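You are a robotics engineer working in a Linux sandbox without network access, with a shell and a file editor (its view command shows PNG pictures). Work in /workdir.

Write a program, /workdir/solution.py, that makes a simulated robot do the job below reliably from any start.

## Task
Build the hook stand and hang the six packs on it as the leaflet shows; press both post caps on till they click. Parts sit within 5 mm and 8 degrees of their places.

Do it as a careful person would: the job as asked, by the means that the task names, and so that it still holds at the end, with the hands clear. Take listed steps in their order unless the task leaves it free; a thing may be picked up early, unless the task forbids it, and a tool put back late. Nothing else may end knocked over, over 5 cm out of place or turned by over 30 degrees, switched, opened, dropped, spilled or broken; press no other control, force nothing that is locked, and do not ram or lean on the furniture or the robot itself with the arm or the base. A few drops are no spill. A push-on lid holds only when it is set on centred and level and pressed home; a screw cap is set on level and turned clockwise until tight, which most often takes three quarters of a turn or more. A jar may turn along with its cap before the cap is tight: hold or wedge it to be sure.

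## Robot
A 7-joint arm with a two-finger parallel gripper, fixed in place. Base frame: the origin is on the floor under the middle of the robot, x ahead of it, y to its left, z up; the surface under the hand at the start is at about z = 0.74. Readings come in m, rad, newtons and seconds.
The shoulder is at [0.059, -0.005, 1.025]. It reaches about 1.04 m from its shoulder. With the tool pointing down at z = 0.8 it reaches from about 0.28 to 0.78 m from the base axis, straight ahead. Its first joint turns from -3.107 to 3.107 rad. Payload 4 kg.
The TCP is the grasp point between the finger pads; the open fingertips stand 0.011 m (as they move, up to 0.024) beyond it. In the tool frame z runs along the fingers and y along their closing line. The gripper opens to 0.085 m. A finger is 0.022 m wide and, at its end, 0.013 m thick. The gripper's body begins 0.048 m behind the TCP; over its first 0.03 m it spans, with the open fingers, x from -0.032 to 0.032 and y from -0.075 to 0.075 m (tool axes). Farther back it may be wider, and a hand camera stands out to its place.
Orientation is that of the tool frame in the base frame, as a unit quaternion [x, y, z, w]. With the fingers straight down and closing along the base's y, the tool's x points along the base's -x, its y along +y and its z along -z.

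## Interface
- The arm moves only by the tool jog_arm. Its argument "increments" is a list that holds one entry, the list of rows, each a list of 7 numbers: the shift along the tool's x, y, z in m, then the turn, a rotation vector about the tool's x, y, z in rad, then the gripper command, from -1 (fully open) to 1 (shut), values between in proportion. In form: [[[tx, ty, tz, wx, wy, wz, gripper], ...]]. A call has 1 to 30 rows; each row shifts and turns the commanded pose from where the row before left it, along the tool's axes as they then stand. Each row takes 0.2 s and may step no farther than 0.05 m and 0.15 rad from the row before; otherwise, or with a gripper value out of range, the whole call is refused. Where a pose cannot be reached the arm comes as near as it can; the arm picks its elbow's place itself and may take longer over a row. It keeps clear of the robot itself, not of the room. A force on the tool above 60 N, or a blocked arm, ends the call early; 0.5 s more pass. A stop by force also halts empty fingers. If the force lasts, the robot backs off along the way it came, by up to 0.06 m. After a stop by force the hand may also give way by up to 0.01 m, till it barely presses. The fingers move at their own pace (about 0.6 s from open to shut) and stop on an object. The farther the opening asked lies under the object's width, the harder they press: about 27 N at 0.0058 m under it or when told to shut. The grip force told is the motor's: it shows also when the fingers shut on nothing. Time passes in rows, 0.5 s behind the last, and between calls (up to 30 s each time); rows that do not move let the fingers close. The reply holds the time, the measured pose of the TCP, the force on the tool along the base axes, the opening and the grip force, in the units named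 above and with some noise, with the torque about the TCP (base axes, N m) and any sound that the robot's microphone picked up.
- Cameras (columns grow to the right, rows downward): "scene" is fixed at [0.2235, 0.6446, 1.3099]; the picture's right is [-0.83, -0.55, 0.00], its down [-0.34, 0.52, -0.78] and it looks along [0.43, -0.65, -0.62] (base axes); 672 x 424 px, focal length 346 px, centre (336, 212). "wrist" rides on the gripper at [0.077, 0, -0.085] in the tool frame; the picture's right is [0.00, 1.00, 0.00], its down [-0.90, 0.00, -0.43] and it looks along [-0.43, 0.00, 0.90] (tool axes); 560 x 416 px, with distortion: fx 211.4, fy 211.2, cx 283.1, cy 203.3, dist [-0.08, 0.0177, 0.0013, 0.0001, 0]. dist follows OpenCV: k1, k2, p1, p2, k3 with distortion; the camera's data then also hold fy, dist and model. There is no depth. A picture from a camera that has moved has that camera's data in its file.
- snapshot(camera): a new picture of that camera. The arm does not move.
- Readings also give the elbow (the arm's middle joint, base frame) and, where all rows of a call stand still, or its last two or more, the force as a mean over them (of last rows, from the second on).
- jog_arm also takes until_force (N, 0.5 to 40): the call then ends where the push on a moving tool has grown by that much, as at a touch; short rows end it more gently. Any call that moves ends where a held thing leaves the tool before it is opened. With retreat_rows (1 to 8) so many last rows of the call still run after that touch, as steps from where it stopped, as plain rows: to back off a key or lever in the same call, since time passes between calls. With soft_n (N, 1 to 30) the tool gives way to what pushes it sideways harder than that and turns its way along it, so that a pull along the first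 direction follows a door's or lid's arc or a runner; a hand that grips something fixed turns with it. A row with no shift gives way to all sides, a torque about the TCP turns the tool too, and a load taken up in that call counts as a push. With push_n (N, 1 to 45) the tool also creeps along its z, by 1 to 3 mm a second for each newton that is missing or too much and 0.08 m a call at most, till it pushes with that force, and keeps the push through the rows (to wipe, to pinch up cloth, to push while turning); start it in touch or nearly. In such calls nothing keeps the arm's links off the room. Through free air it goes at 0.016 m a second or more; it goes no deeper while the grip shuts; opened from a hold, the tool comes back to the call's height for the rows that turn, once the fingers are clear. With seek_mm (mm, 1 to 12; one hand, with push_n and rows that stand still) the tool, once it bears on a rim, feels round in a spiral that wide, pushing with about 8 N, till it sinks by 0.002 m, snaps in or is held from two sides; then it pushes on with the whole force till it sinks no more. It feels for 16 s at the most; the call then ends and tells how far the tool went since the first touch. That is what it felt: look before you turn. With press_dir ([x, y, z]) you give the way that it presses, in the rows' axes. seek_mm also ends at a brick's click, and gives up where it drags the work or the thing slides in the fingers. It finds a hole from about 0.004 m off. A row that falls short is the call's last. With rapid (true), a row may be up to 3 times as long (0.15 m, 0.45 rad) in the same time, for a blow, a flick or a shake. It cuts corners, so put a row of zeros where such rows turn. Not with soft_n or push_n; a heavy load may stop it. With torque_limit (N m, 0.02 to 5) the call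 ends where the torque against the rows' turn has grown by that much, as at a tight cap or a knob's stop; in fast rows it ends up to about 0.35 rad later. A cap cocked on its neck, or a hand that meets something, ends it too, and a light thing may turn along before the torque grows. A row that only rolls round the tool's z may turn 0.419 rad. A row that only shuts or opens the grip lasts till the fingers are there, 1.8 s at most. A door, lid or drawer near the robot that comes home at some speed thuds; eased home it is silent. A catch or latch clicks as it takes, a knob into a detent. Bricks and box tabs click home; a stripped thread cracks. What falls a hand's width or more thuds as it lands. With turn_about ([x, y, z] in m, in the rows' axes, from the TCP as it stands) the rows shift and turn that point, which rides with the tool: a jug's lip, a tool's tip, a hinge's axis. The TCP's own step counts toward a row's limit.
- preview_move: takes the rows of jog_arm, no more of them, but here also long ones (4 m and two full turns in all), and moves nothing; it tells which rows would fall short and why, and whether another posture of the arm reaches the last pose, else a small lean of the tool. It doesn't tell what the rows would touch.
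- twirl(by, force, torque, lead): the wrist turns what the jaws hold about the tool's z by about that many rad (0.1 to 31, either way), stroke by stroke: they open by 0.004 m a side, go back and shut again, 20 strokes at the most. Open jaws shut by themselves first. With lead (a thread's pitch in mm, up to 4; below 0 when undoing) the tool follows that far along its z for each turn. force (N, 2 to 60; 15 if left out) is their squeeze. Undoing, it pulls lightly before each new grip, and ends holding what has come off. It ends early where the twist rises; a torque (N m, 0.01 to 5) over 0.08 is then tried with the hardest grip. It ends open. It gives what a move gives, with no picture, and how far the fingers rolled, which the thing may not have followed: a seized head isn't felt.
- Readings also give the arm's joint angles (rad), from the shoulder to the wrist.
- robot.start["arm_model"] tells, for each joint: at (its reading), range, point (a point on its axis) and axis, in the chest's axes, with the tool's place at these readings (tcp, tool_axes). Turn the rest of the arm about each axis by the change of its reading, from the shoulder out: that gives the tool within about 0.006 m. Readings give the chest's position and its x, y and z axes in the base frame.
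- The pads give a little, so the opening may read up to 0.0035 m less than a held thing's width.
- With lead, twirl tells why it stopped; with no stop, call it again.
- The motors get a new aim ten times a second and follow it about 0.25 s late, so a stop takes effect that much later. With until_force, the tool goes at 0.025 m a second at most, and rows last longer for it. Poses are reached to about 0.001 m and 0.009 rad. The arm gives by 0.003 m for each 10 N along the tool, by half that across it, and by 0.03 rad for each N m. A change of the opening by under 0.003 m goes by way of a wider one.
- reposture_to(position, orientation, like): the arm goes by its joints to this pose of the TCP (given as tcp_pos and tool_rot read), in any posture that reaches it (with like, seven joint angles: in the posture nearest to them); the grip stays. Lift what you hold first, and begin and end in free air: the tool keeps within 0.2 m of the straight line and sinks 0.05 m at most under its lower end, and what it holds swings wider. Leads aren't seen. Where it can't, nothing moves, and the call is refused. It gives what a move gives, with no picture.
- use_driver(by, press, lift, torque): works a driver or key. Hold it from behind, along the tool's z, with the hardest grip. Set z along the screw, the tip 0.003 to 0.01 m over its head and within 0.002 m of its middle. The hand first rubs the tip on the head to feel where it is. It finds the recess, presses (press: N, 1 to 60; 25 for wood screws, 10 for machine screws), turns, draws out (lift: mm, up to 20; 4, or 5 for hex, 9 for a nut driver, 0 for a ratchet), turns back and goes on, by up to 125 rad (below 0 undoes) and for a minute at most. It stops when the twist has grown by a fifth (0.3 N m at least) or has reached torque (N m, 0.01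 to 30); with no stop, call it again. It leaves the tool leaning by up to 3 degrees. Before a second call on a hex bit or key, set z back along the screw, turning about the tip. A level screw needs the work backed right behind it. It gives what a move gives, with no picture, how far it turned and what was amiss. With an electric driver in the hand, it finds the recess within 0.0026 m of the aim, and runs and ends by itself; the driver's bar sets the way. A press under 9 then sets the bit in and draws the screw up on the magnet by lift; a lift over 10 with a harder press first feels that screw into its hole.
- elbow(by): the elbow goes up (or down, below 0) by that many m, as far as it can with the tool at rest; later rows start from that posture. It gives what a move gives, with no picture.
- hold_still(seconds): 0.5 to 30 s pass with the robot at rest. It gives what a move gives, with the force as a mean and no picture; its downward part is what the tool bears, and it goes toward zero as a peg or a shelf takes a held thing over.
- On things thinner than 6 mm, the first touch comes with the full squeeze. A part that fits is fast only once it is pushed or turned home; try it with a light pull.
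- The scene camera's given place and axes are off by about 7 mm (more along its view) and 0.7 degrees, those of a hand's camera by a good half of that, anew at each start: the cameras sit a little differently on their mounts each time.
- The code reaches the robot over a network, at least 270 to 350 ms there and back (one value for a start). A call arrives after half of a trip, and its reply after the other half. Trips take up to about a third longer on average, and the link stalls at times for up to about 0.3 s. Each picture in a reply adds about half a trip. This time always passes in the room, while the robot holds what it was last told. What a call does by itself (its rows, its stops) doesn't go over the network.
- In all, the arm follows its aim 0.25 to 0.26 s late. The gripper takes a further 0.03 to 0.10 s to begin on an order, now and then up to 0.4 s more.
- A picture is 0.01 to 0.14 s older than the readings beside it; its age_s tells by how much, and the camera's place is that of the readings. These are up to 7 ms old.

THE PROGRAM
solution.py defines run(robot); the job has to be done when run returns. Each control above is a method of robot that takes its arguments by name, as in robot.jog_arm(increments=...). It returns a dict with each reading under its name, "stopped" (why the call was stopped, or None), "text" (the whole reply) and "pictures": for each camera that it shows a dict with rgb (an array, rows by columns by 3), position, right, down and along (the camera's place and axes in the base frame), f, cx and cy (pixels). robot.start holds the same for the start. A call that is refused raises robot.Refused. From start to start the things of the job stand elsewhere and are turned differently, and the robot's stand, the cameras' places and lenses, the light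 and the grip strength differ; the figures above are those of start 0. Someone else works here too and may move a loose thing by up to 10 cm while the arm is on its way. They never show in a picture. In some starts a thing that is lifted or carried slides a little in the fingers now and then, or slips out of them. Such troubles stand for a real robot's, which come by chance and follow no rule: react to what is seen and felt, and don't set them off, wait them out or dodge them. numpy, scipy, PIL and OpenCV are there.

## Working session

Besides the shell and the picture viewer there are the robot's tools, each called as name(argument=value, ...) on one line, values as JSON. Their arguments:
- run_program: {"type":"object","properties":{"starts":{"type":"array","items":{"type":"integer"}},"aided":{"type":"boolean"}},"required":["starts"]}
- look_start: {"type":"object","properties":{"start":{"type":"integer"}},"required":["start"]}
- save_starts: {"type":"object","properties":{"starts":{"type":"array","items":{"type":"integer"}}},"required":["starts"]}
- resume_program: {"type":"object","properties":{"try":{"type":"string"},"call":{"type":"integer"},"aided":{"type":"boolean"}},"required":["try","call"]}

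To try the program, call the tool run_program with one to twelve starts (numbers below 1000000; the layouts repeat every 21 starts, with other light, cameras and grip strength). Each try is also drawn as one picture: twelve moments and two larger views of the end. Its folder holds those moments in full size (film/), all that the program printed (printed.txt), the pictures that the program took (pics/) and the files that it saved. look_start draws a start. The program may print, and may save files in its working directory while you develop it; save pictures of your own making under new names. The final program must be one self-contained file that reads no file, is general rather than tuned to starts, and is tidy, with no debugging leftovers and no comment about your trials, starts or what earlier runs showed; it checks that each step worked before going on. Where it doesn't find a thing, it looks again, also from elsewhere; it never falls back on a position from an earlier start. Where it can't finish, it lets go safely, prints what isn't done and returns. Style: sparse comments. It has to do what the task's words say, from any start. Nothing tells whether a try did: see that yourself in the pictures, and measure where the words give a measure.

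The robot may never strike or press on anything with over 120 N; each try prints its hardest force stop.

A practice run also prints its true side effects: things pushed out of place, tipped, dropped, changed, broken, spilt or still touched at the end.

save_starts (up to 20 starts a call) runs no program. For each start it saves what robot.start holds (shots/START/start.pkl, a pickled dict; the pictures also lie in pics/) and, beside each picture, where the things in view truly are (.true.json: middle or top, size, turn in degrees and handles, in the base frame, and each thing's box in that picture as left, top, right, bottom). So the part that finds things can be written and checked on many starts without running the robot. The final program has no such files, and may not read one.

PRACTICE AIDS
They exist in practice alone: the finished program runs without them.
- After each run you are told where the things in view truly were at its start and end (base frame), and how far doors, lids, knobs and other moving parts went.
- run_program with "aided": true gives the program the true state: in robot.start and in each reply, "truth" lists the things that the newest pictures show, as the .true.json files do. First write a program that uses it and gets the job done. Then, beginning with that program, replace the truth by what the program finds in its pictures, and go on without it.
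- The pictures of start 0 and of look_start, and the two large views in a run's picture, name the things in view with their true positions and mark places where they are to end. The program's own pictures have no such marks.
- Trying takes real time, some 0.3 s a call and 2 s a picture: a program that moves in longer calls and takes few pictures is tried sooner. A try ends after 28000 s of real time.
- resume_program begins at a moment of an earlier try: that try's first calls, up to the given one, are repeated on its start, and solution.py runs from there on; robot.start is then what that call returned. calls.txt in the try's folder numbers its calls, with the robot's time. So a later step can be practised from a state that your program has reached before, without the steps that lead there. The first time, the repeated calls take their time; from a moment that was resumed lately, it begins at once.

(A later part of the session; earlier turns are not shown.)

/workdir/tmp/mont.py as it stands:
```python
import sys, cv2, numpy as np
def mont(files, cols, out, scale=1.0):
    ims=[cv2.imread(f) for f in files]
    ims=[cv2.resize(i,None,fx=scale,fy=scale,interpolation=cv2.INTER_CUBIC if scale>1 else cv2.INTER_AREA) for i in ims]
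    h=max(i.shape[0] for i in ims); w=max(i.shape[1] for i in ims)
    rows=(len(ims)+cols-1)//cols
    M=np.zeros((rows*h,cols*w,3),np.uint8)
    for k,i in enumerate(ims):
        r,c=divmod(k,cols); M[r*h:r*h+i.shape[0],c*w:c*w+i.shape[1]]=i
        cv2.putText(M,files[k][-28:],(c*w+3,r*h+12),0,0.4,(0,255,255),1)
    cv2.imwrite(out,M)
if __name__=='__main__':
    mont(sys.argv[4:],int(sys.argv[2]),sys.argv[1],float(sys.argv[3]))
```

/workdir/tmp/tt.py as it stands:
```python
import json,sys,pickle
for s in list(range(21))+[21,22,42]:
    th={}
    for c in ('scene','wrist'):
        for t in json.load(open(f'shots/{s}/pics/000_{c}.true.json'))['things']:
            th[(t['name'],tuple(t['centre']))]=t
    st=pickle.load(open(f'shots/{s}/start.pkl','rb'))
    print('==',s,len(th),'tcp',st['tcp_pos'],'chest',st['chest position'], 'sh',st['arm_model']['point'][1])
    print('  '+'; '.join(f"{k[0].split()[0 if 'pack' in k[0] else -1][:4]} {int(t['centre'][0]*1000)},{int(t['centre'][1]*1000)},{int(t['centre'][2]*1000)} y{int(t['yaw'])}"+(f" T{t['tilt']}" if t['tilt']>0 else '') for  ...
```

View /workdir/tmp/a.png

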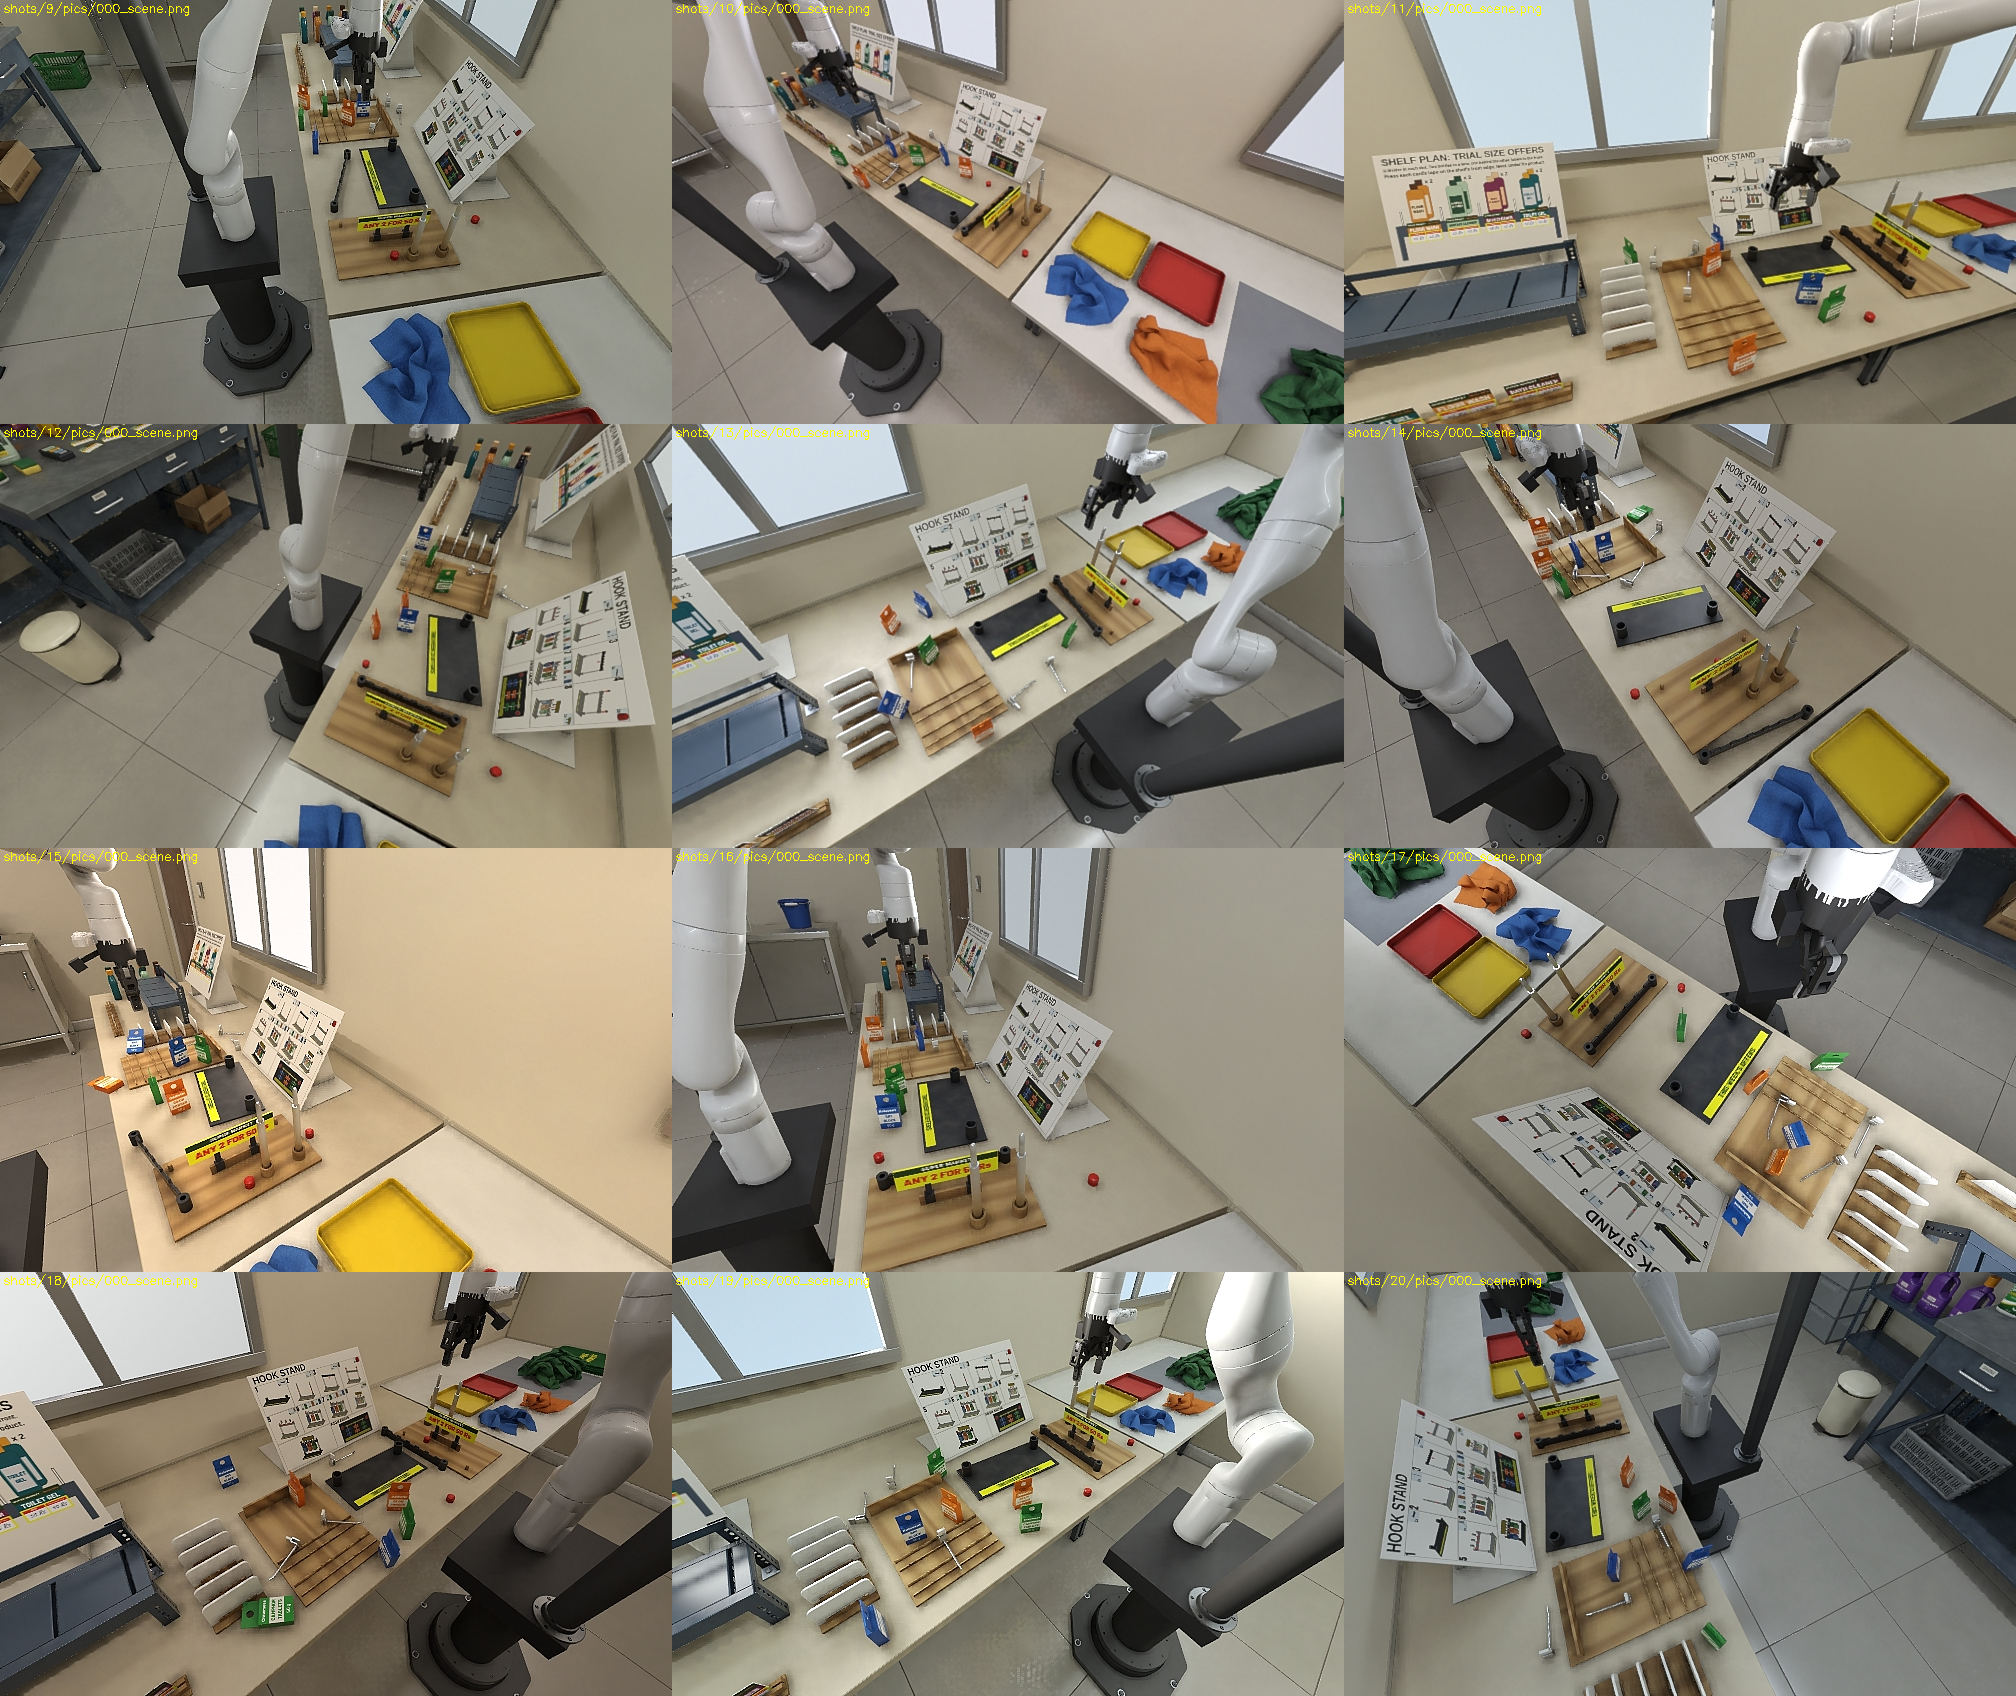

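```bash
cd /workdir; cat > tmp/lib0.py <<'E'
import numpy as np, cv2, pickle
from scipy.spatial.transform import Rotation as Rot
def unit(v): v=np.asarray(v,float); return v/np.linalg.norm(v)
CAM_P=np.array([0.077,0,-0.085]); CAM_R=np.array([[0,1,0],[-0.9024,0,-0.4311],[-0.4311,0,0.9024]]).T
class Arm:
    def __init__(s,robot):
        s.r=robot; s.g=-1; s.take(robot.start); s.p=s.mp.copy(); s.R=s.mR.copy(); s.n=0
    def take(s,o):
        s.o=o; s.mp=np.array(o['tcp_pos']); s.mR=Rot.from_quat(o['tool_rot']).as_matrix(); return o
    def rows(s,p,R,step=0.04,rs=0.14,p0=None,R0=None):
        p0=s.p if p0 is None else p0; R0=s.R if R0 is None else R0
        rv=Rot.from_matrix(R0.T@R).as_rotvec()
        n=int(max(1,np.ceil(np.linalg.norm(p-p0)/step),np.ceil(np.linalg.norm(rv)/rs)))
        out=[];Rc=R0
        for i in range(n):
            out.append(list(Rc.T@(p-p0)/n)+list(rv/n)+[s.g]); Rc=Rc@Rot.from_rotvec(rv/n).as_matrix()
        return [[float(x) for x in r] for r in out]
    def move(s,p,R=None,step=0.04,**kw):
        p=np.asarray(p,float); R=s.R if R is None else R
        rows=s.rows(p,R,step)
        for i in range(0,len(rows),30):
            o=s.take(s.r.jog_arm(increments=[rows[i:i+30]],**kw))
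            if o['stopped']: break
        s.p=p; s.R=R
        e=np.linalg.norm(s.mp-p); a=Rot.from_matrix(s.mR.T@R).magnitude()
        if o['stopped'] or e>0.004 or a>0.03:
            print('move',np.round(p,4),'got',s.mp,round(a,3),o['stopped']); s.p=s.mp.copy(); s.R=s.mR.copy()
        return o
    def grip(s,g,n=1):
        s.g=g; return s.take(s.r.jog_arm(increments=[[[0,0,0,0,0,0,g]]*n]))
    def campose(s,c,target,up):
        al=unit(np.array(target)-np.array(c)); dn=-np.array(up,float); dn=unit(dn-al*(dn@al)); rt=np.cross(dn,al)
        R=np.array([rt,dn,al]).T@CAM_R.T
        U,_,V=np.linalg.svd(R); R=U@V
        return np.array(c)-R@CAM_P,R
    def snap(s,cam='wrist'):
        o=s.r.snapshot(camera=cam); return o
def down(yaw):
    c,s=np.cos(yaw),np.sin(yaw)
    return np.array([[-c,-s,0],[-s,c,0],[0,0,-1]]).T
E
cat tmp/lib0.py > solution.py; cat >> solution.py <<'E'
def run(robot):
    a=Arm(robot)
    print(robot.start['truth'][:2])
    o=a.move(a.p+[0,0,0.05]); print(o['text']); print(o.keys(), o['pictures'].keys())
    o=a.snap(); print(o['text']); print(o.keys())
    p,R=a.campose([0.55,0.04,1.1],[0.78,0.04,0.9],[0,0,1])
    print(robot.preview_move(increments=[a.rows(p,R,10,10)]))
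    for R in (down(0),down(np.pi-0.01),down(-np.pi+0.01)):
        print(robot.preview_move(increments=[a.rows(a.p,R,10,10)])['text'])
    a.move([0.45,0.04,1.14],down(1.57))
    a.move([0.45,0.04,1.14],down(3.1));print(a.o['text'])
    a.snap()
    a.move([0.45,0.04,1.14],down(1.57))
    a.move([0.45,0.04,1.14],down(0))
    a.snap()
    for c,t in (([0.5,0.04,1.1],[0.78,0.04,0.9]),([0.56,0.04,1.06],[0.78,0.04,0.9])):
        p,R=a.campose(c,t,[0,0,-1]); a.move(p,R); a.snap(); print(a.o['text'])
E
```

```text
(no output)
```

run_program(starts=[0], aided=true)

```text
start 0: the program ran to its end; ended at 17 s after 16 calls; force stops 0; side effects: none; picture: runs/003_start0/film.png
truly, at the start (base frame, m): hook stand base middle [0.509, 0.039, 0.763], turned 177.0 degrees; notched bar middle [0.465, -0.153, 0.763], turned -1.0 degrees; stand post middle [0.502, -0.286, 0.845], turned -91.0 degrees; stand post middle [0.582, -0.288, 0.845], turned -91.0 degrees; display hook middle [0.726, 0.488, 0.758], turned 107.0 degrees; rim block pack middle [0.685, 0.266, 0.78], turned 92.0 degrees; rim block pack middle [0.418, 0.171, 0.789], turned 119.0 degrees; display hook middle [0.495, 0.479, 0.765], turned -158.0 degrees; drain powder pack middle [0.559, 0.205, 0.789], turned 77.0 degrees; drain powder pack middle [0.496, 0.189, 0.789], turned -137.0 degrees; display hook middle [0.534, 0.321, 0.766], turned -112.0 degrees; camphor tablet pack middle [0.349, 0.203, 0.789], turned 110.0 degrees; camphor tablet pack middle [0.76, 0.315, 0.789], turned -140.0 degrees; header sign middle [0.463, -0.218, 0.801], turned -1.0 degrees; post cap middle [0.614, -0.306, 0.758], turned 6.0 degrees; post cap middle [0.385, -0.079, 0.75], turned 172.0 degrees
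truly, at the end (base frame, m): hook stand base middle [0.509, 0.039, 0.763], turned 177.0 degrees; notched bar middle [0.465, -0.153, 0.763], turned -1.0 degrees; stand post middle [0.502, -0.286, 0.845], turned -91.0 degrees; stand post middle [0.582, -0.288, 0.845], turned -91.0 degrees; display hook middle [0.726, 0.488, 0.758], turned 107.0 degrees; rim block pack middle [0.685, 0.266, 0.78], turned 92.0 degrees; rim block pack middle [0.418, 0.171, 0.789], turned 119.0 degrees; display hook middle [0.495, 0.479, 0.765], turned -158.0 degrees; drain powder pack middle [0.559, 0.205, 0.789], turned 77.0 degrees; drain powder pack middle [0.496, 0.189, 0.789], turned -137.0 degrees; display hook middle [0.534, 0.321, 0.766], turned -112.0 degrees; camphor tablet pack middle [0.349, 0.203, 0.789], turned 110.0 degrees; camphor tablet pack middle [0.76, 0.315, 0.789], turned -140.0 degrees; header sign middle [0.463, -0.218, 0.801], turned -1.0 degrees; post cap middle [0.614, -0.306, 0.758], turned 6.0 degrees; post cap middle [0.385, -0.079, 0.75], turned 172.0 degrees
, 0.02, 0.098], 'yaw': 110.0, 'tilt': 0, 'foot_top_z': [0.74, 0.838]}, {'name': 'camphor tablet pack', 'centre': [0.76, 0.315, 0.789], 'size': [0.05, 0.02, 0.098], 'yaw': -140.0, 'tilt': 0, 'foot_top_z': [0.74, 0.838]}, {'name': 'header sign', 'centre': [0.463, -0.218, 0.801], 'size': [0.19, 0.013, 0.097], 'yaw': -1.0, 'tilt': 0, 'foot_top_z': [0.753, 0.85]}, {'name': 'post cap', 'centre': [0.614, -0.306, 0.758], 'size': [0.022, 0.022, 0.02], 'yaw': 6.0, 'tilt': 0, 'foot_top_z': [0.748, 0.768]}, {'name': 'post cap', 'centre': [0.385, -0.079, 0.75], 'size': [0.022, 0.022, 0.02], 'yaw': 172.0, 'tilt': 0, 'foot_top_z': [0.74, 0.76]}], 'pictures': {}}
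every row is in reach
would fall short: row 1 (row 1: joint 6, 7 at its end (1 is at the shoulder); short by 0.001 m and 2.077 rad; another posture of the arm reaches the last pose)
every row is in reach
move [0.45 0.04 1.14] got [0.4562 0.0741 1.1417] 0.571 None
move [0.45 0.04 1.14] got [0.4554 0.0755 1.1404] 2.103 None
time_s: 7.1
tcp_pos: [0.4554, 0.0755, 1.1404]
tool_rot: [-0.478, 0.878, -0.001, 0.002]
contact_force: [0.0, 0.1, 0.2]
ft_torque: [-0.02, -0.02, 0.04]
opening: 0.0847
finger_force: 0.0
joint angles: [-0.525, 0.866, -1.962, 1.293, 0.916, 2.042, 3.063]
elbow: [0.3256, -0.1714, 1.3039]
out of reach, approached as far as the arm can: row 1 (row 1: joint 6, 7 at its end (1 is at the shoulder); short by 0.002 m and 0.122 rad)
joints allow a turn about the tool's z of: [6.283, 0.0]
chest position: [-0.0, 0.0, 1.0246]
chest axes: [[1.0, 0.0, 0.0], [0.0, 1.0, 0.0], [0.0, 0.0, 1.0]]
move [0.45 0.04 1.14] got [0.4547 0.0746 1.14  ] 0.562 None
time_s: 13.8
tcp_pos: [0.6093, 0.0405, 1.0628]
tool_rot: [-0.002, 0.969, 0.001, 0.247]
contact_force: [0.2, -0.3, -0.5]
ft_torque: [-0.02, 0.0, 0.02]
opening: 0.0847
finger_force: 0.1
joint angles: [-0.75, 0.728, -1.552, 1.609, 1.114, 1.203, 2.234]
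elbow: [0.2551, -0.1961, 1.3459]
joints allow a turn about the tool's z of: [5.934, -0.873]
chest position: [-0.0, 0.0, 1.0246]
chest axes: [[1.0, 0.0, 0.0], [0.0, 1.0, 0.0], [0.0, 0.0, 1.0]]
time_s: 15.9
tcp_pos: [0.6685, 0.0397, 1.0222]
tool_rot: [0.002, 0.969, 0.0, 0.248]
contact_force: [-0.4, -0.9, 0.4]
ft_torque: [0.02, 0.06, -0.01]
opening: 0.0847
finger_force: 0.1
joint angles: [-0.621, 0.838, -1.419, 1.506, 1.211, 1.166, 2.244]
elbow: [0.3065, -0.1871, 1.3112]
joints allow a turn about the tool's z of: [6.283, -0.873]
chest position: [-0.0, 0.0, 1.0246]
chest axes: [[1.0, 0.0, 0.0], [0.0, 1.0, 0.0], [0.0, 0.0, 1.0]]
```

```bash
cd /workdir; ls runs/003_start0 runs/003_start0/pics runs/003_start0/film; cut -c1-250 runs/003_start0/printed.txt | head -32; cut -c1-150 runs/003_start0/calls.txt | head -5; f=$(ls runs/003_start0/pics/*wrist.png | tail -1); python3 -c "
import cv2
i=cv2.imread('$f'); cv2.imwrite('tmp/c.png',cv2.resize(i[::-1,::-1],None,fx=3,fy=3,interpolation=cv2.INTER_CUBIC))"
```

```text
runs/003_start0:
calls.txt
film
film.png
pics
printed.txt
solution.py

runs/003_start0/film:
00_0s.png
01_0s.png
02_6s.png
03_6s.png
04_6s.png
05_6s.png
06_12s.png
07_12s.png
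08_12s.png
09_12s.png
10_17s.png
11_17s.png

runs/003_start0/pics:
000_scene.json
000_scene.png
000_wrist.json
000_wrist.png
002_wrist.json
002_wrist.png
010_wrist.json
010_wrist.png
014_wrist.json
014_wrist.png
016_wrist.json
016_wrist.png
018_wrist.json
018_wrist.png
[{'name': 'hook stand base', 'centre': [0.509, 0.039, 0.763], 'size': [0.3, 0.15, 0.046], 'yaw': 177.0, 'tilt': 0, 'foot_top_z': [0.74, 0.786]}, {'name': 'notched bar', 'centre': [0.465, -0.153, 0.763], 'size': [0.28, 0.023, 0.03], 'yaw': -1.0, 'tilt
time_s: 1.2
tcp_pos: [0.4682, 0.1342, 1.1447]
tool_rot: [0.0, 1.0, 0.001, 0.001]
contact_force: [0.5, 0.0, -0.4]
ft_torque: [0.01, 0.04, -0.06]
opening: 0.0847
finger_force: 0.1
joint angles: [-0.234, 0.393, -0.892, 1.194, 0.304, 1.684, 2.559]
elbow: [0.2108, -0.0416, 1.4146]
joints allow a turn about the tool's z of: [5.934, -1.047]
chest position: [0.0001, 0.0, 1.0246]
chest axes: [[1.0, 0.0, -0.0001], [0.0, 1.0, 0.0], [0.0001, 0.0, 1.0]]
dict_keys(['stopped', 'text', 'time_s', 'tcp_pos', 'tool_rot', 'contact_force', 'ft_torque', 'opening', 'finger_force', 'joint angles', 'elbow', "joints allow a turn about the tool's z of", 'chest position', 'chest axes', 'truth', 'pictures']) dict_k
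taken
dict_keys(['stopped', 'text', 'taken', 'truth', 'pictures'])
{'stopped': None, 'text': 'every row is in reach', 'every row is in reach': '', 'truth': [{'name': 'hook stand base', 'centre': [0.509, 0.039, 0.763], 'size': [0.3, 0.15, 0.046], 'yaw': 177.0, 'tilt': 0, 'foot_top_z': [0.74, 0.786]}, {'name': 'notche
every row is in reach
would fall short: row 1 (row 1: joint 6, 7 at its end (1 is at the shoulder); short by 0.001 m and 2.077 rad; another posture of the arm reaches the last pose)
every row is in reach
move [0.45 0.04 1.14] got [0.4562 0.0741 1.1417] 0.571 None
move [0.45 0.04 1.14] got [0.4554 0.0755 1.1404] 2.103 None
time_s: 7.1
tcp_pos: [0.4554, 0.0755, 1.1404]
tool_rot: [-0.478, 0.878, -0.001, 0.002]
contact_force: [0.0, 0.1, 0.2]
ft_torque: [-0.02, -0.02, 0.04]
opening: 0.0847
finger_force: 0.0
joint angles: [-0.525, 0.866, -1.962, 1.293, 0.916, 2.042, 3.063]
elbow: [0.3256, -0.1714, 1.3039]
out of reach, approached as far as the arm can: row 1 (row 1: joint 6, 7 at its end (1 is at the shoulder); short by 0.002 m and 0.122 rad)
1 1.2 s jog_arm
2 1.6 s snapshot
3 2.1 s preview_move
4 2.5 s preview_move
5 2.9 s preview_move
```

View /workdir/tmp/c.png

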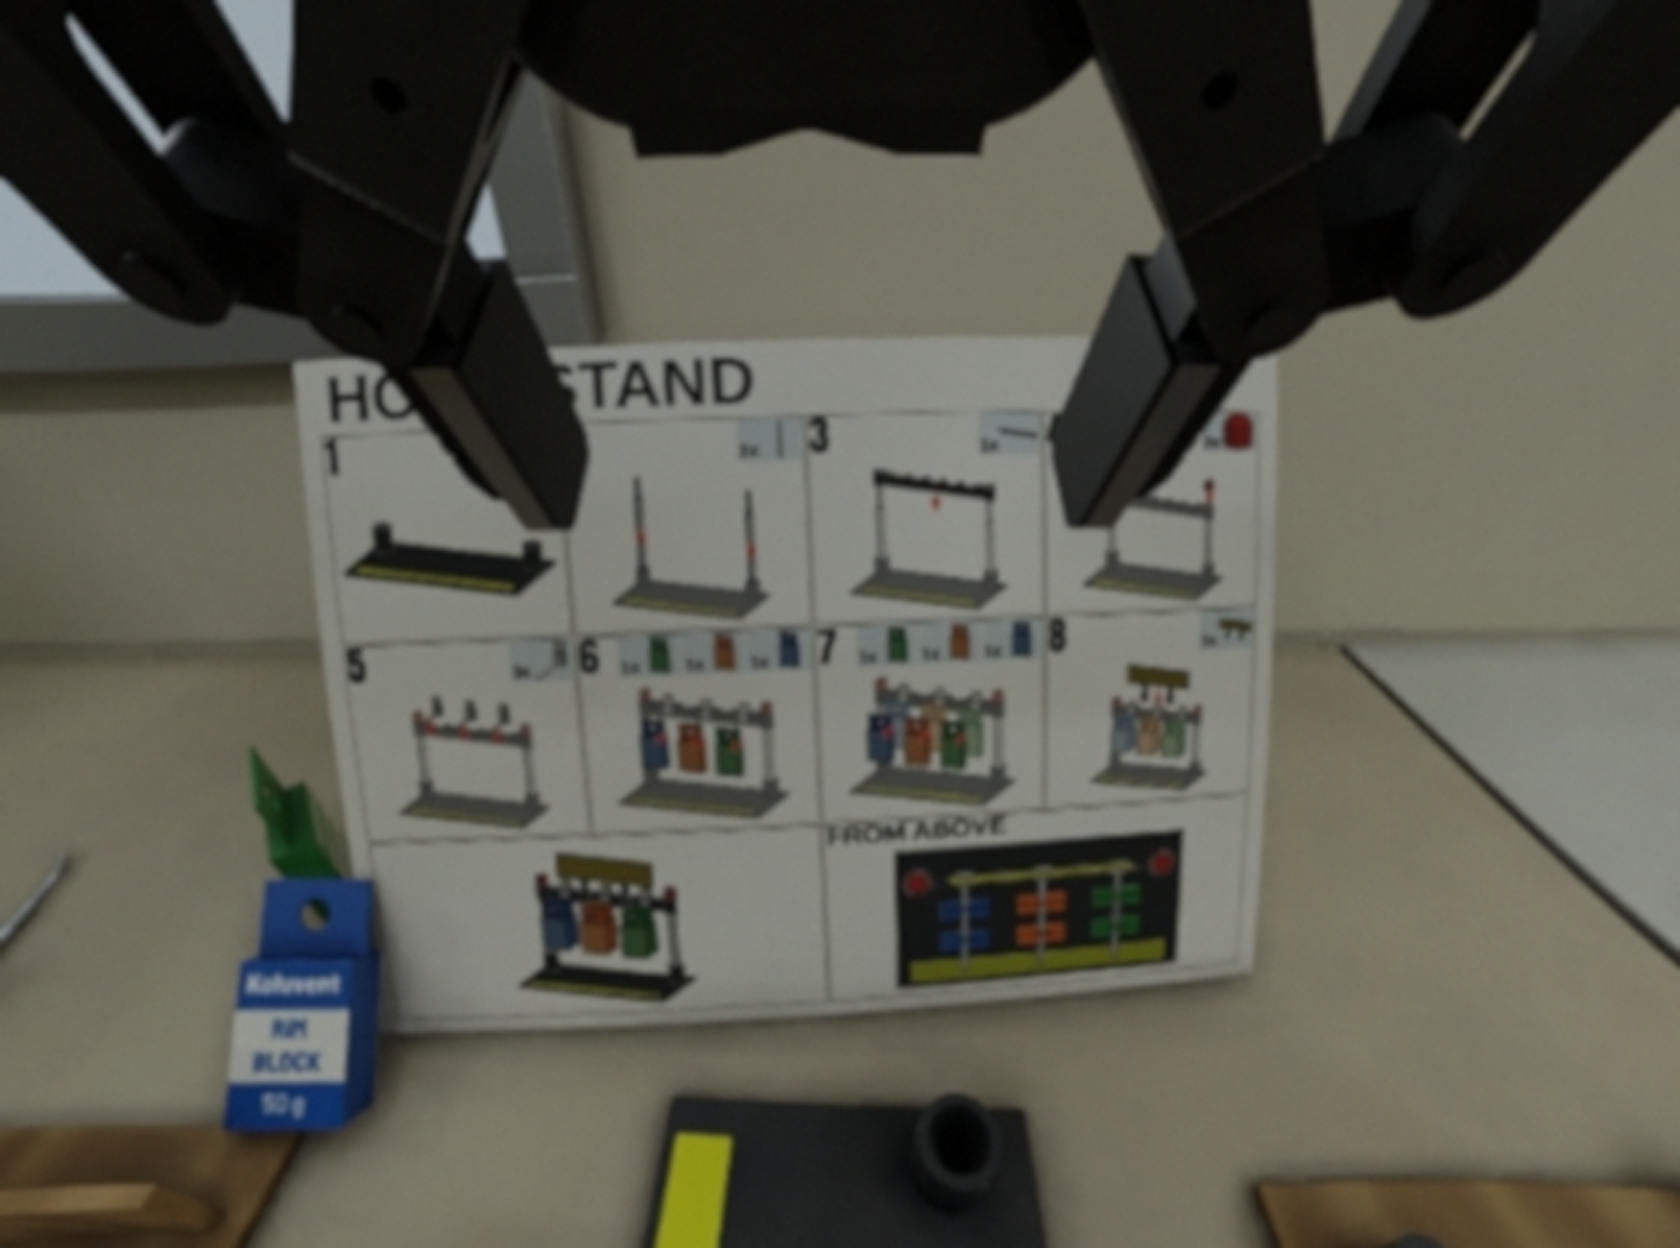

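View /workdir/runs/003_start0/film.png

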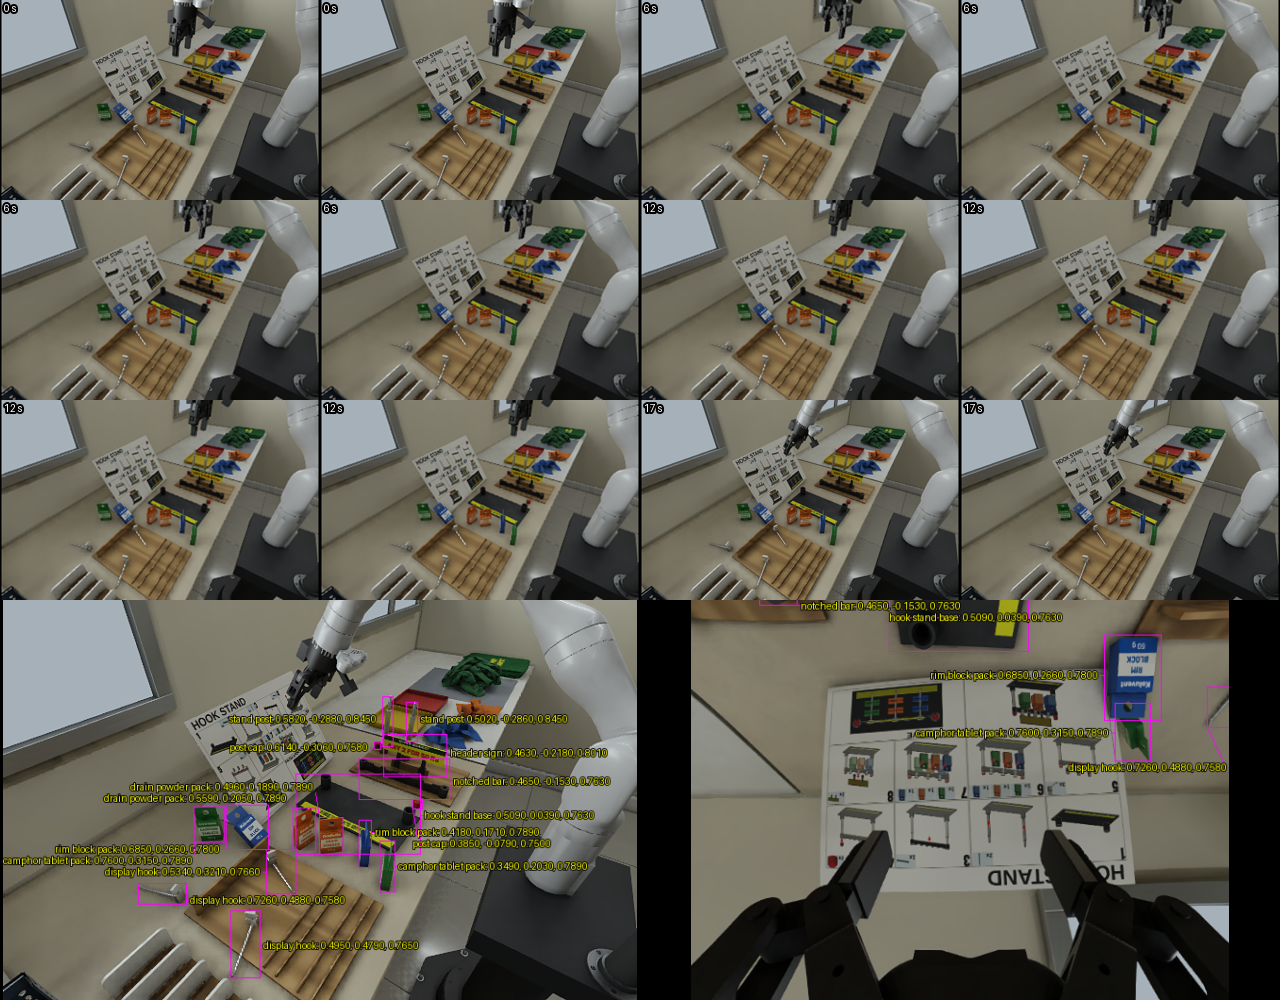

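```bash
cd /workdir; python3 - <<'E'
import pickle,cv2,numpy as np
for s in list(range(23))+[42]:
    st=pickle.load(open(f'shots/{s}/start.pkl','rb'))
    w=st['pictures']['wrist']; sc=st['pictures']['scene']
    def sh(p):
        g=cv2.cvtColor(p['rgb'],cv2.COLOR_RGB2GRAY).astype(np.float32)
        a=np.abs(cv2.Sobel(g,-1,1,0,ksize=1)); b=np.abs(cv2.Sobel(cv2.GaussianBlur(g,(0,0),2),-1,1,0,ksize=1))
        return round(float(np.percentile(a,99.7)/np.percentile(b,99.7)),2), p['rgb'].reshape(-1,3).mean(0).round()
    R=__import__('scipy.spatial.transform').spatial.transform.Rotation.from_quat(st['tool_rot']).as_matrix()
    print(s,sh(w),w['rgb'].shape[:2],w['f'],(R.T@(w['position']-st['tcp_pos'])).round(3),(R.T@w['along']).round(2),'|',sh(sc)[0],sc['f'],sc['position'].round(2))
E
python3 tmp/mont.py tmp/b.png 4 0.85 shots/{1,2,3,4,5,6,7,8,9,10,15,19}/pics/000_wrist.png
```

```text
0 (2.0, array([85., 82., 68.])) (416, 560) 211.4 [ 0.075  0.    -0.085] [-0.43 -0.    0.9 ] | 2.94 346.3 [0.22 0.64 1.31]
1 (2.59, array([122., 111.,  90.])) (416, 560) 211.4 [ 0.077 -0.001 -0.085] [-0.43  0.    0.9 ] | 3.8 286.3 [ 0.4  -0.65  1.47]
2 (2.28, array([91., 83., 67.])) (416, 560) 211.4 [ 0.077 -0.001 -0.085] [-0.43  0.    0.9 ] | 4.12 260.0 [ 0.22 -0.49  1.31]
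3 (1.9, array([120., 115.,  97.])) (416, 560) 211.4 [ 0.077 -0.001 -0.085] [-0.43  0.    0.9 ] | 4.19 230.3 [0.4  0.5  1.47]
4 (2.74, array([99., 87., 70.])) (416, 560) 211.4 [ 0.076 -0.    -0.085] [-0.43  0.    0.9 ] | 3.67 254.7 [0.05 0.64 1.31]
5 (2.97, array([92., 82., 65.])) (416, 560) 211.4 [ 0.078 -0.001 -0.085] [-0.43 -0.    0.9 ] | 3.59 225.2 [0.22 0.65 1.31]
6 (1.86, array([98., 90., 78.])) (416, 560) 211.4 [ 0.077  0.001 -0.084] [-0.43  0.    0.9 ] | 4.79 232.6 [0.06 0.65 1.47]
7 (2.33, array([101.,  96.,  81.])) (416, 560) 211.4 [ 0.078  0.001 -0.085] [-0.43 -0.    0.9 ] | 3.33 259.6 [ 0.4  -0.64  1.31]
8 (2.21, array([96., 91., 77.])) (416, 560) 211.4 [ 0.077 -0.001 -0.085] [-0.43  0.    0.9 ] | 3.64 225.2 [ 0.23 -0.65  1.47]
9 (2.37, array([118., 114.,  94.])) (416, 560) 211.4 [ 0.077  0.001 -0.085] [-0.43  0.    0.9 ] | 4.02 333.3 [ 0.22 -0.64  1.47]
10 (1.98, array([105.,  96.,  83.])) (416, 560) 211.4 [ 0.077  0.001 -0.085] [-0.43 -0.    0.9 ] | 2.94 267.0 [ 0.05 -0.65  1.47]
11 (2.26, array([124., 115.,  95.])) (416, 560) 211.4 [ 0.077  0.001 -0.084] [-0.43  0.    0.9 ] | 3.02 282.8 [0.06 0.65 1.31]
12 (2.61, array([92., 90., 78.])) (416, 560) 211.4 [ 0.076 -0.001 -0.085] [-0.43 -0.    0.9 ] | 2.96 283.5 [ 0.4  -0.5   1.47]
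13 (2.45, array([122., 114.,  97.])) (416, 560) 211.4 [ 0.077 -0.001 -0.085] [-0.43  0.    0.9 ] | 3.08 275.4 [0.05 0.5  1.47]
14 (2.46, array([115., 112.,  97.])) (416, 560) 211.4 [ 0.076 -0.001 -0.085] [-0.43 -0.    0.9 ] | 3.98 348.4 [ 0.22 -0.5   1.47]
15 (3.08, array([113., 103.,  83.])) (416, 560) 211.4 [ 0.076 -0.001 -0.085] [-0.43  0.    0.9 ] | 4.16 310.5 [ 0.4  -0.64  1.31]
16 (2.04, array([124., 110.,  92.])) (416, 560) 211.4 [ 0.076  0.001 -0.085] [-0.43  0.    0.9 ] | 3.59 329.5 [ 0.4  -0.64  1.31]
17 (2.26, array([114., 111., 100.])) (416, 560) 211.4 [ 0.078 -0.    -0.085] [-0.43  0.    0.9 ] | 4.74 299.2 [0.4  0.65 1.47]
18 (2.6, array([95., 87., 71.])) (416, 560) 211.4 [ 0.076 -0.001 -0.085] [-0.43 -0.    0.9 ] | 4.3 271.4 [0.05 0.65 1.31]
19 (2.52, array([121., 112.,  92.])) (416, 560) 211.4 [ 0.078 -0.    -0.085] [-0.43 -0.    0.9 ] | 4.43 266.3 [0.05 0.65 1.31]
20 (2.33, array([133., 125., 113.])) (416, 560) 211.4 [ 0.078  0.001 -0.085] [-0.43 -0.    0.9 ] | 3.56 291.9 [0.4  0.65 1.47]
21 (3.23, array([89., 83., 72.])) (416, 560) 211.4 [ 0.077 -0.002 -0.085] [-0.43  0.    0.9 ] | 3.32 263.2 [0.22 0.5  1.31]
22 (2.59, array([106., 102.,  89.])) (416, 560) 211.4 [ 0.075 -0.    -0.085] [-0.43  0.    0.9 ] | 3.01 231.6 [0.4  0.65 1.31]
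42 (1.99, array([125., 117., 104.])) (416, 560) 211.4 [ 0.076  0.001 -0.085] [-0.43 -0.    0.9 ] | 4.72 303.5 [0.22 0.64 1.31]
```

View /workdir/tmp/b.png

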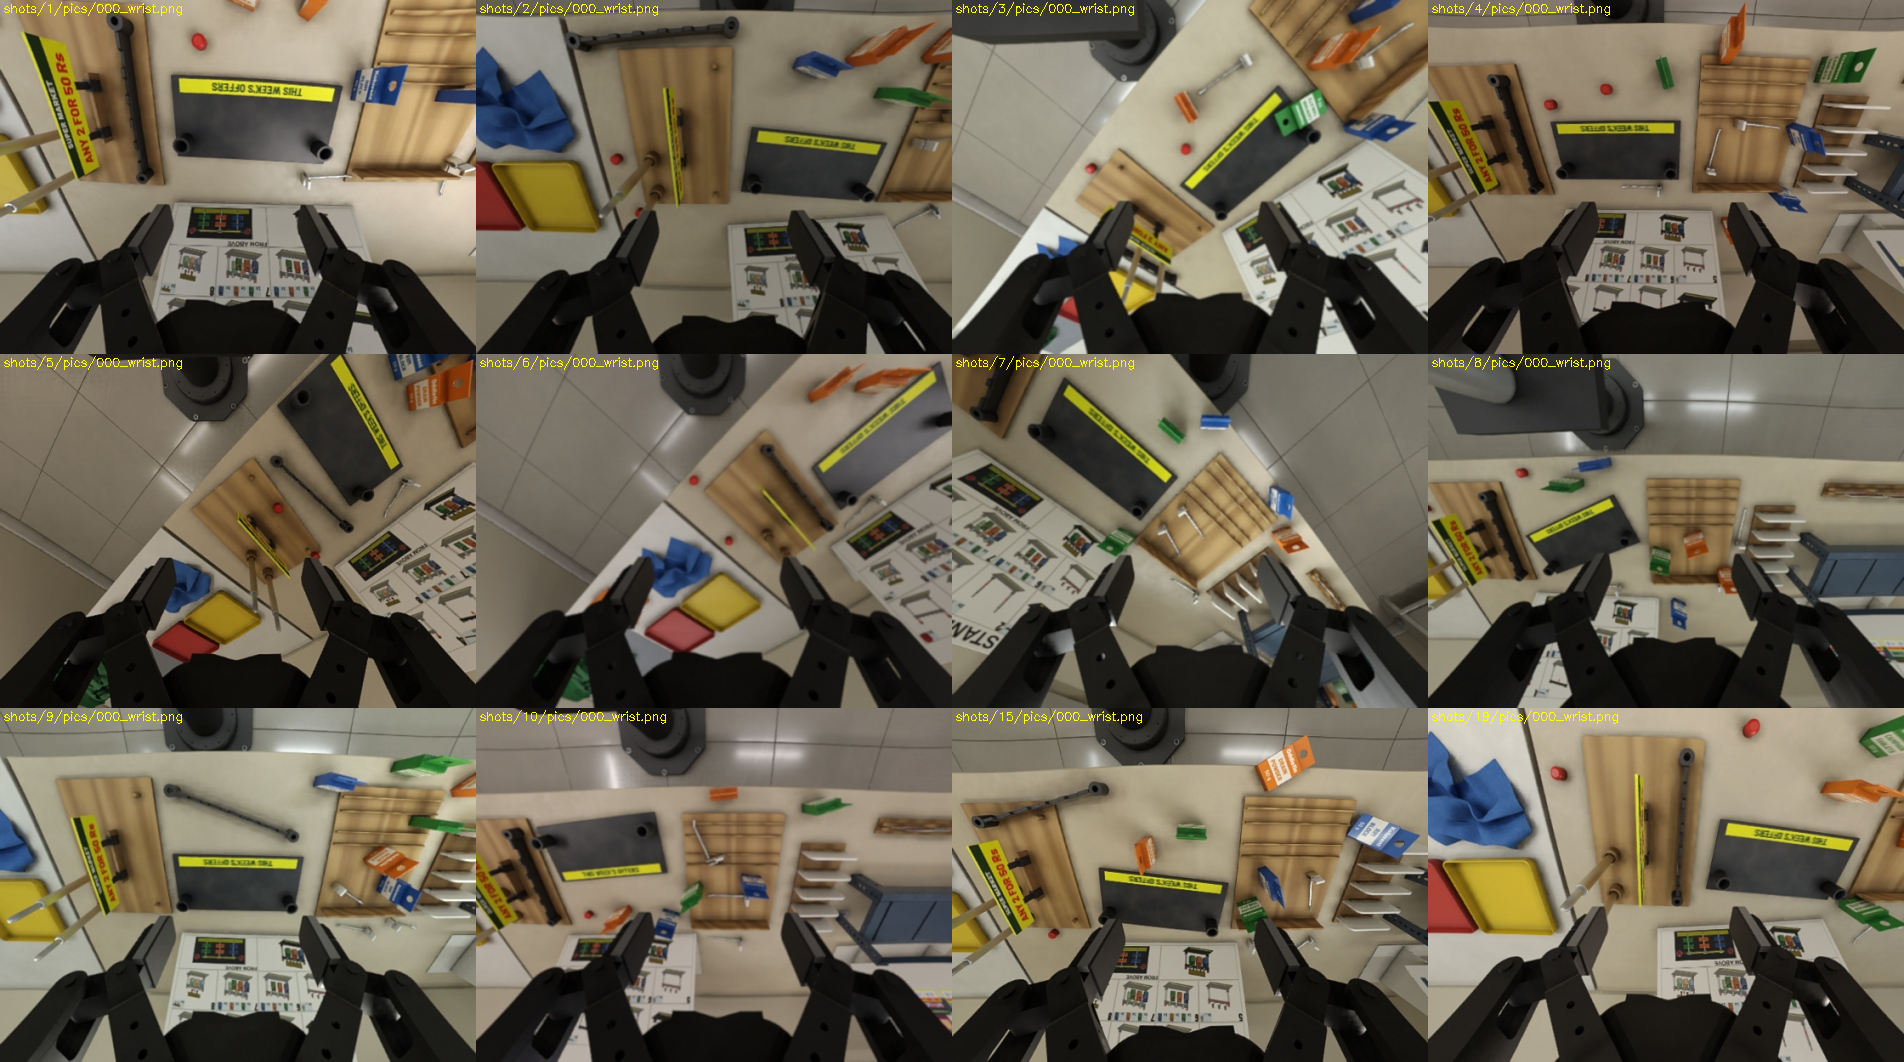

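```bash
cd /workdir
cat > tmp/geo.py <<'E'
import numpy as np, cv2, json, pickle
from scipy.spatial.transform import Rotation as Rot
class Pic:
    def __init__(s,d):
        if isinstance(d,str):
            j=json.load(open(d.replace('.png','.json'))); j['rgb']=cv2.imread(d)[:,:,::-1].copy(); d=j
        s.rgb=d['rgb']; s.p=np.array(d['position'],float); s.R=np.array([d['right'],d['down'],d['along']],float).T
        s.K=np.array([[d['f'],0,d['cx']],[0,d.get('fy',d['f']),d['cy']],[0,0,1]]); s.D=np.array(d.get('dist',[0]*5),float)
    def proj(s,P):
        P=np.asarray(P,float); c=(P.reshape(-1,3)-s.p)@s.R
        x=c[:,0]/c[:,2]; y=c[:,1]/c[:,2]; r=np.minimum(x*x+y*y,6); k1,k2,p1,p2,_=s.D
        f=1+k1*r+k2*r*r
        u=x*f+2*p1*x*y+p2*(r+2*x*x); v=y*f+p1*(r+2*y*y)+2*p2*x*y
        o=np.stack([u*s.K[0,0]+s.K[0,2],v*s.K[1,1]+s.K[1,2]],-1); o[c[:,2]<=0.005]=-1e4
        return o.reshape(P.shape[:-1]+(2,))
    def ray(s,uv):
        uv=np.asarray(uv,float).reshape(-1,1,2)
        n=cv2.undistortPointsIter(uv,s.K,s.D,None,None,(3,30,1e-9)).reshape(-1,2)
        d=np.c_[n,np.ones(len(n))]@s.R.T
        return d/np.linalg.norm(d,axis=1)[:,None]
    def onz(s,uv,z):
        d=s.ray(uv); return s.p+d*((z-s.p[2])/d[:,2])[:,None]
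    def ortho(s,o,ex,ey,w,h,res):
        u=(np.arange(int(w/res))+.5)*res-w/2; v=h/2-(np.arange(int(h/res))+.5)*res
        P=np.asarray(o)+u[None,:,None]*np.asarray(ex)+v[:,None,None]*np.asarray(ey)
        m=s.proj(P).astype(np.float32)
        return cv2.remap(s.rgb,m[...,0],m[...,1],cv2.INTER_CUBIC)
def tri(obs):
    A=np.zeros((3,3));b=np.zeros(3)
    for p,uv in obs:
        d=p.ray(uv)[0]; M=np.eye(3)-np.outer(d,d); A+=M; b+=M@p.p
    return np.linalg.solve(A,b)
def grid(im,w,h,res,step=0.01):
    im=im.copy()
    for k in range(-int(w/2/step),int(w/2/step)+1):
        x=int((k*step+w/2)/res); cv2.line(im,(x,0),(x,8),(255,0,255),1); cv2.putText(im,str(round(k*step*1000)),(x-8,20),0,.33,(255,0,255))
        for j in range(-int(h/2/step),int(h/2/step)+1):
            y=int((h/2-j*step)/res); im[max(y-1,0):y+1,max(x-1,0):x+1]=(255,0,255)
    for j in range(-int(h/2/step),int(h/2/step)+1):
        y=int((h/2-j*step)/res); cv2.putText(im,str(round(j*step*1000)),(0,y+3),0,.33,(255,0,255))
    return im
def save(f,im): cv2.imwrite(f,im[:,:,::-1])
E
python3 - <<'E'
import sys; sys.path.insert(0,'tmp')
from geo import *
a=Pic('shots/15/pics/000_scene.png'); b=Pic('shots/15/pics/000_wrist.png')
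print(a.onz([[302,257],[245,196]],0.745))
c=Pic('shots/0/pics/000_scene.png'); d=Pic('runs/003_start0/pics/018_wrist.png')
f=lambda x,y:(559-x/3,415-y/3)
for s,w in (((130+248/4,60+278/4),f(293,362)),((130+705/4,60+62/4),f(1275,335)),((130+882/4,60+428/4),f(1254,972))):
    print(tri([(c,s),(d,w)]))
E
```

```text
[[ 0.75182026 -0.02854115  0.745     ]
 [ 0.77458287  0.42671507  0.745     ]]
[0.82815264 0.26185505 1.00471172]
[ 0.8519767  -0.15406755  1.00473643]
[ 0.71475959 -0.18468476  0.72679199]
```

```bash
cd /workdir; cat > tmp/lib1.py <<'E'
class Kin:
    def __init__(s,start):
        m=start['arm_model']; c=np.array(start['chest position']); C=np.array(start['chest axes']).T
        s.at=np.array(m['at']); s.lo,s.hi=np.array(m['range']).T
        s.pt=np.array(m['point'])@C.T+c; s.ax=np.array(m['axis'])@C.T; s.ax/=np.linalg.norm(s.ax,axis=1)[:,None]
        s.tcp=C@np.array(m['tcp'])+c; s.R0=Rot.from_matrix(C@np.array(m['tool_axes']).T).as_matrix()
    def fk(s,q):
        R=np.eye(3); t=np.zeros(3); P=[];A=[]
        Rs=Rot.from_rotvec(s.ax*(q-s.at)[:,None]).as_matrix()
        for i in range(7):
            P.append(R@s.pt[i]+t); A.append(R@s.ax[i])
            t=t+R@(s.pt[i]-Rs[i]@s.pt[i]); R=R@Rs[i]
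        return R@s.tcp+t,R@s.R0,np.array(P),np.array(A)
    def ik(s,p,R,q,it=60):
        q=np.array(q,float)
        for k in range(it):
            a,B,P,A=s.fk(q); e=np.r_[p-a,0.3*Rot.from_matrix(R@B.T).as_rotvec()]
            J=np.r_[np.cross(A,a-P).T,0.3*A.T]; Ji=J.T@np.linalg.inv(J@J.T+1e-4*np.eye(6))
            u=(q-(s.lo+s.hi)/2)/((s.hi-s.lo)/2); g=-0.3*u**5; g[2]-=0.05*q[2]
            d=Ji@e+((np.eye(7)-Ji@J)@g if k<it-10 else 0); q=np.clip(q+d*min(1,0.4/np.abs(d).max()),s.lo+.05,s.hi-.05)
        return q,np.linalg.norm(e)
def goto(a,K,p,R):
    best=None; q0=np.array(a.o['joint angles']); az=np.arctan2(p[1],p[0])
    for q in [q0]+[[-az,0.5,0,1.5,q5,q6,q7] for q5,q6 in((0,1),(0,-1),(1.5,1),(-1.5,1)) for q7 in(-2,0,2)]:
        q,e=K.ik(p,R,q)
        c=e*1000+np.abs(q-q0).max()+abs(q[2])
        if best is None or c<best[0]: best=(c,q,e)
    try:
        o=a.take(a.r.reposture_to(position=[float(x) for x in p],orientation=[float(x) for x in Rot.from_matrix(R).as_quat()],like=[float(x) for x in best[1]]))
        print('goto',p.round(3),best[1].round(2),round(best[2],4),o['joint angles'],o['time_s'],(a.mp-p).round(4),o['stopped'])
    except a.r.Refused as e:
        print('refused',p.round(3),best[1].round(2),best[2],e); return False
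    a.p=p.copy();a.R=R.copy(); return True
def look(a,K,c,t,up,zs=1.1):
    p,R=a.campose(c,t,up)
    if a.p[2]<zs-0.01: a.move([a.p[0],a.p[1],zs])
    if not goto(a,K,np.array([p[0],p[1],max(zs,p[2])]),R): return
    a.move(p,R); a.r.hold_still(seconds=0.5); a.snap()
E
cat tmp/lib0.py tmp/lib1.py > solution.py; cat >> solution.py <<'E'
def run(robot):
    a=Arm(robot); K=Kin(robot.start)
    o=np.array([0.712,0.027,0.74]); ex=unit([0.057,-1,0]); ey=unit([0.42,0.024,0.91]); n=np.cross(ex,ey)
    first=True
    for u,v in ((0,0.2),(0.1,0.22),(-0.1,0.22),(-0.1,0.14),(0,0.14),(0.1,0.14),(0.1,0.085),(-0.08,0.085)):
        t=o+ex*u+ey*v; d=0.25 if first else 0.135
        c=t+n*d-ey*0.02
        p,R=a.campose(c,t+ey*0.02,[0,0,-1])
        if first: goto(a,K,p,R)
        else: a.move(p,R)
        first=False
        robot.hold_still(seconds=0.5); a.snap()
    a.move(a.p+[-0.08,0,0.05])
    # hook
    h=np.array([0.495,0.479,0.765]); y=np.radians(-158); hx=np.array([np.cos(y),np.sin(y),0]); hy=np.array([-np.sin(y),np.cos(y),0]); Z=np.array([0,0,1.])
    for d in (hx,-hx,hy,-hy):
        t=h+hy*0.03
        look(a,K,t+d*0.07+Z*0.075,t-d*0.03-Z*0.025,d) if False else look(a,K,t+d*0.075+Z*0.125,t-d*0.015,d)
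    b=np.array([0.465,-0.153,0.775])
    for dx in (-0.1,0,0.1):
        look(a,K,b+[dx,0.08,0.125],b+[dx,0,0],[0,1,0])
E
```

```text
(no output)
```

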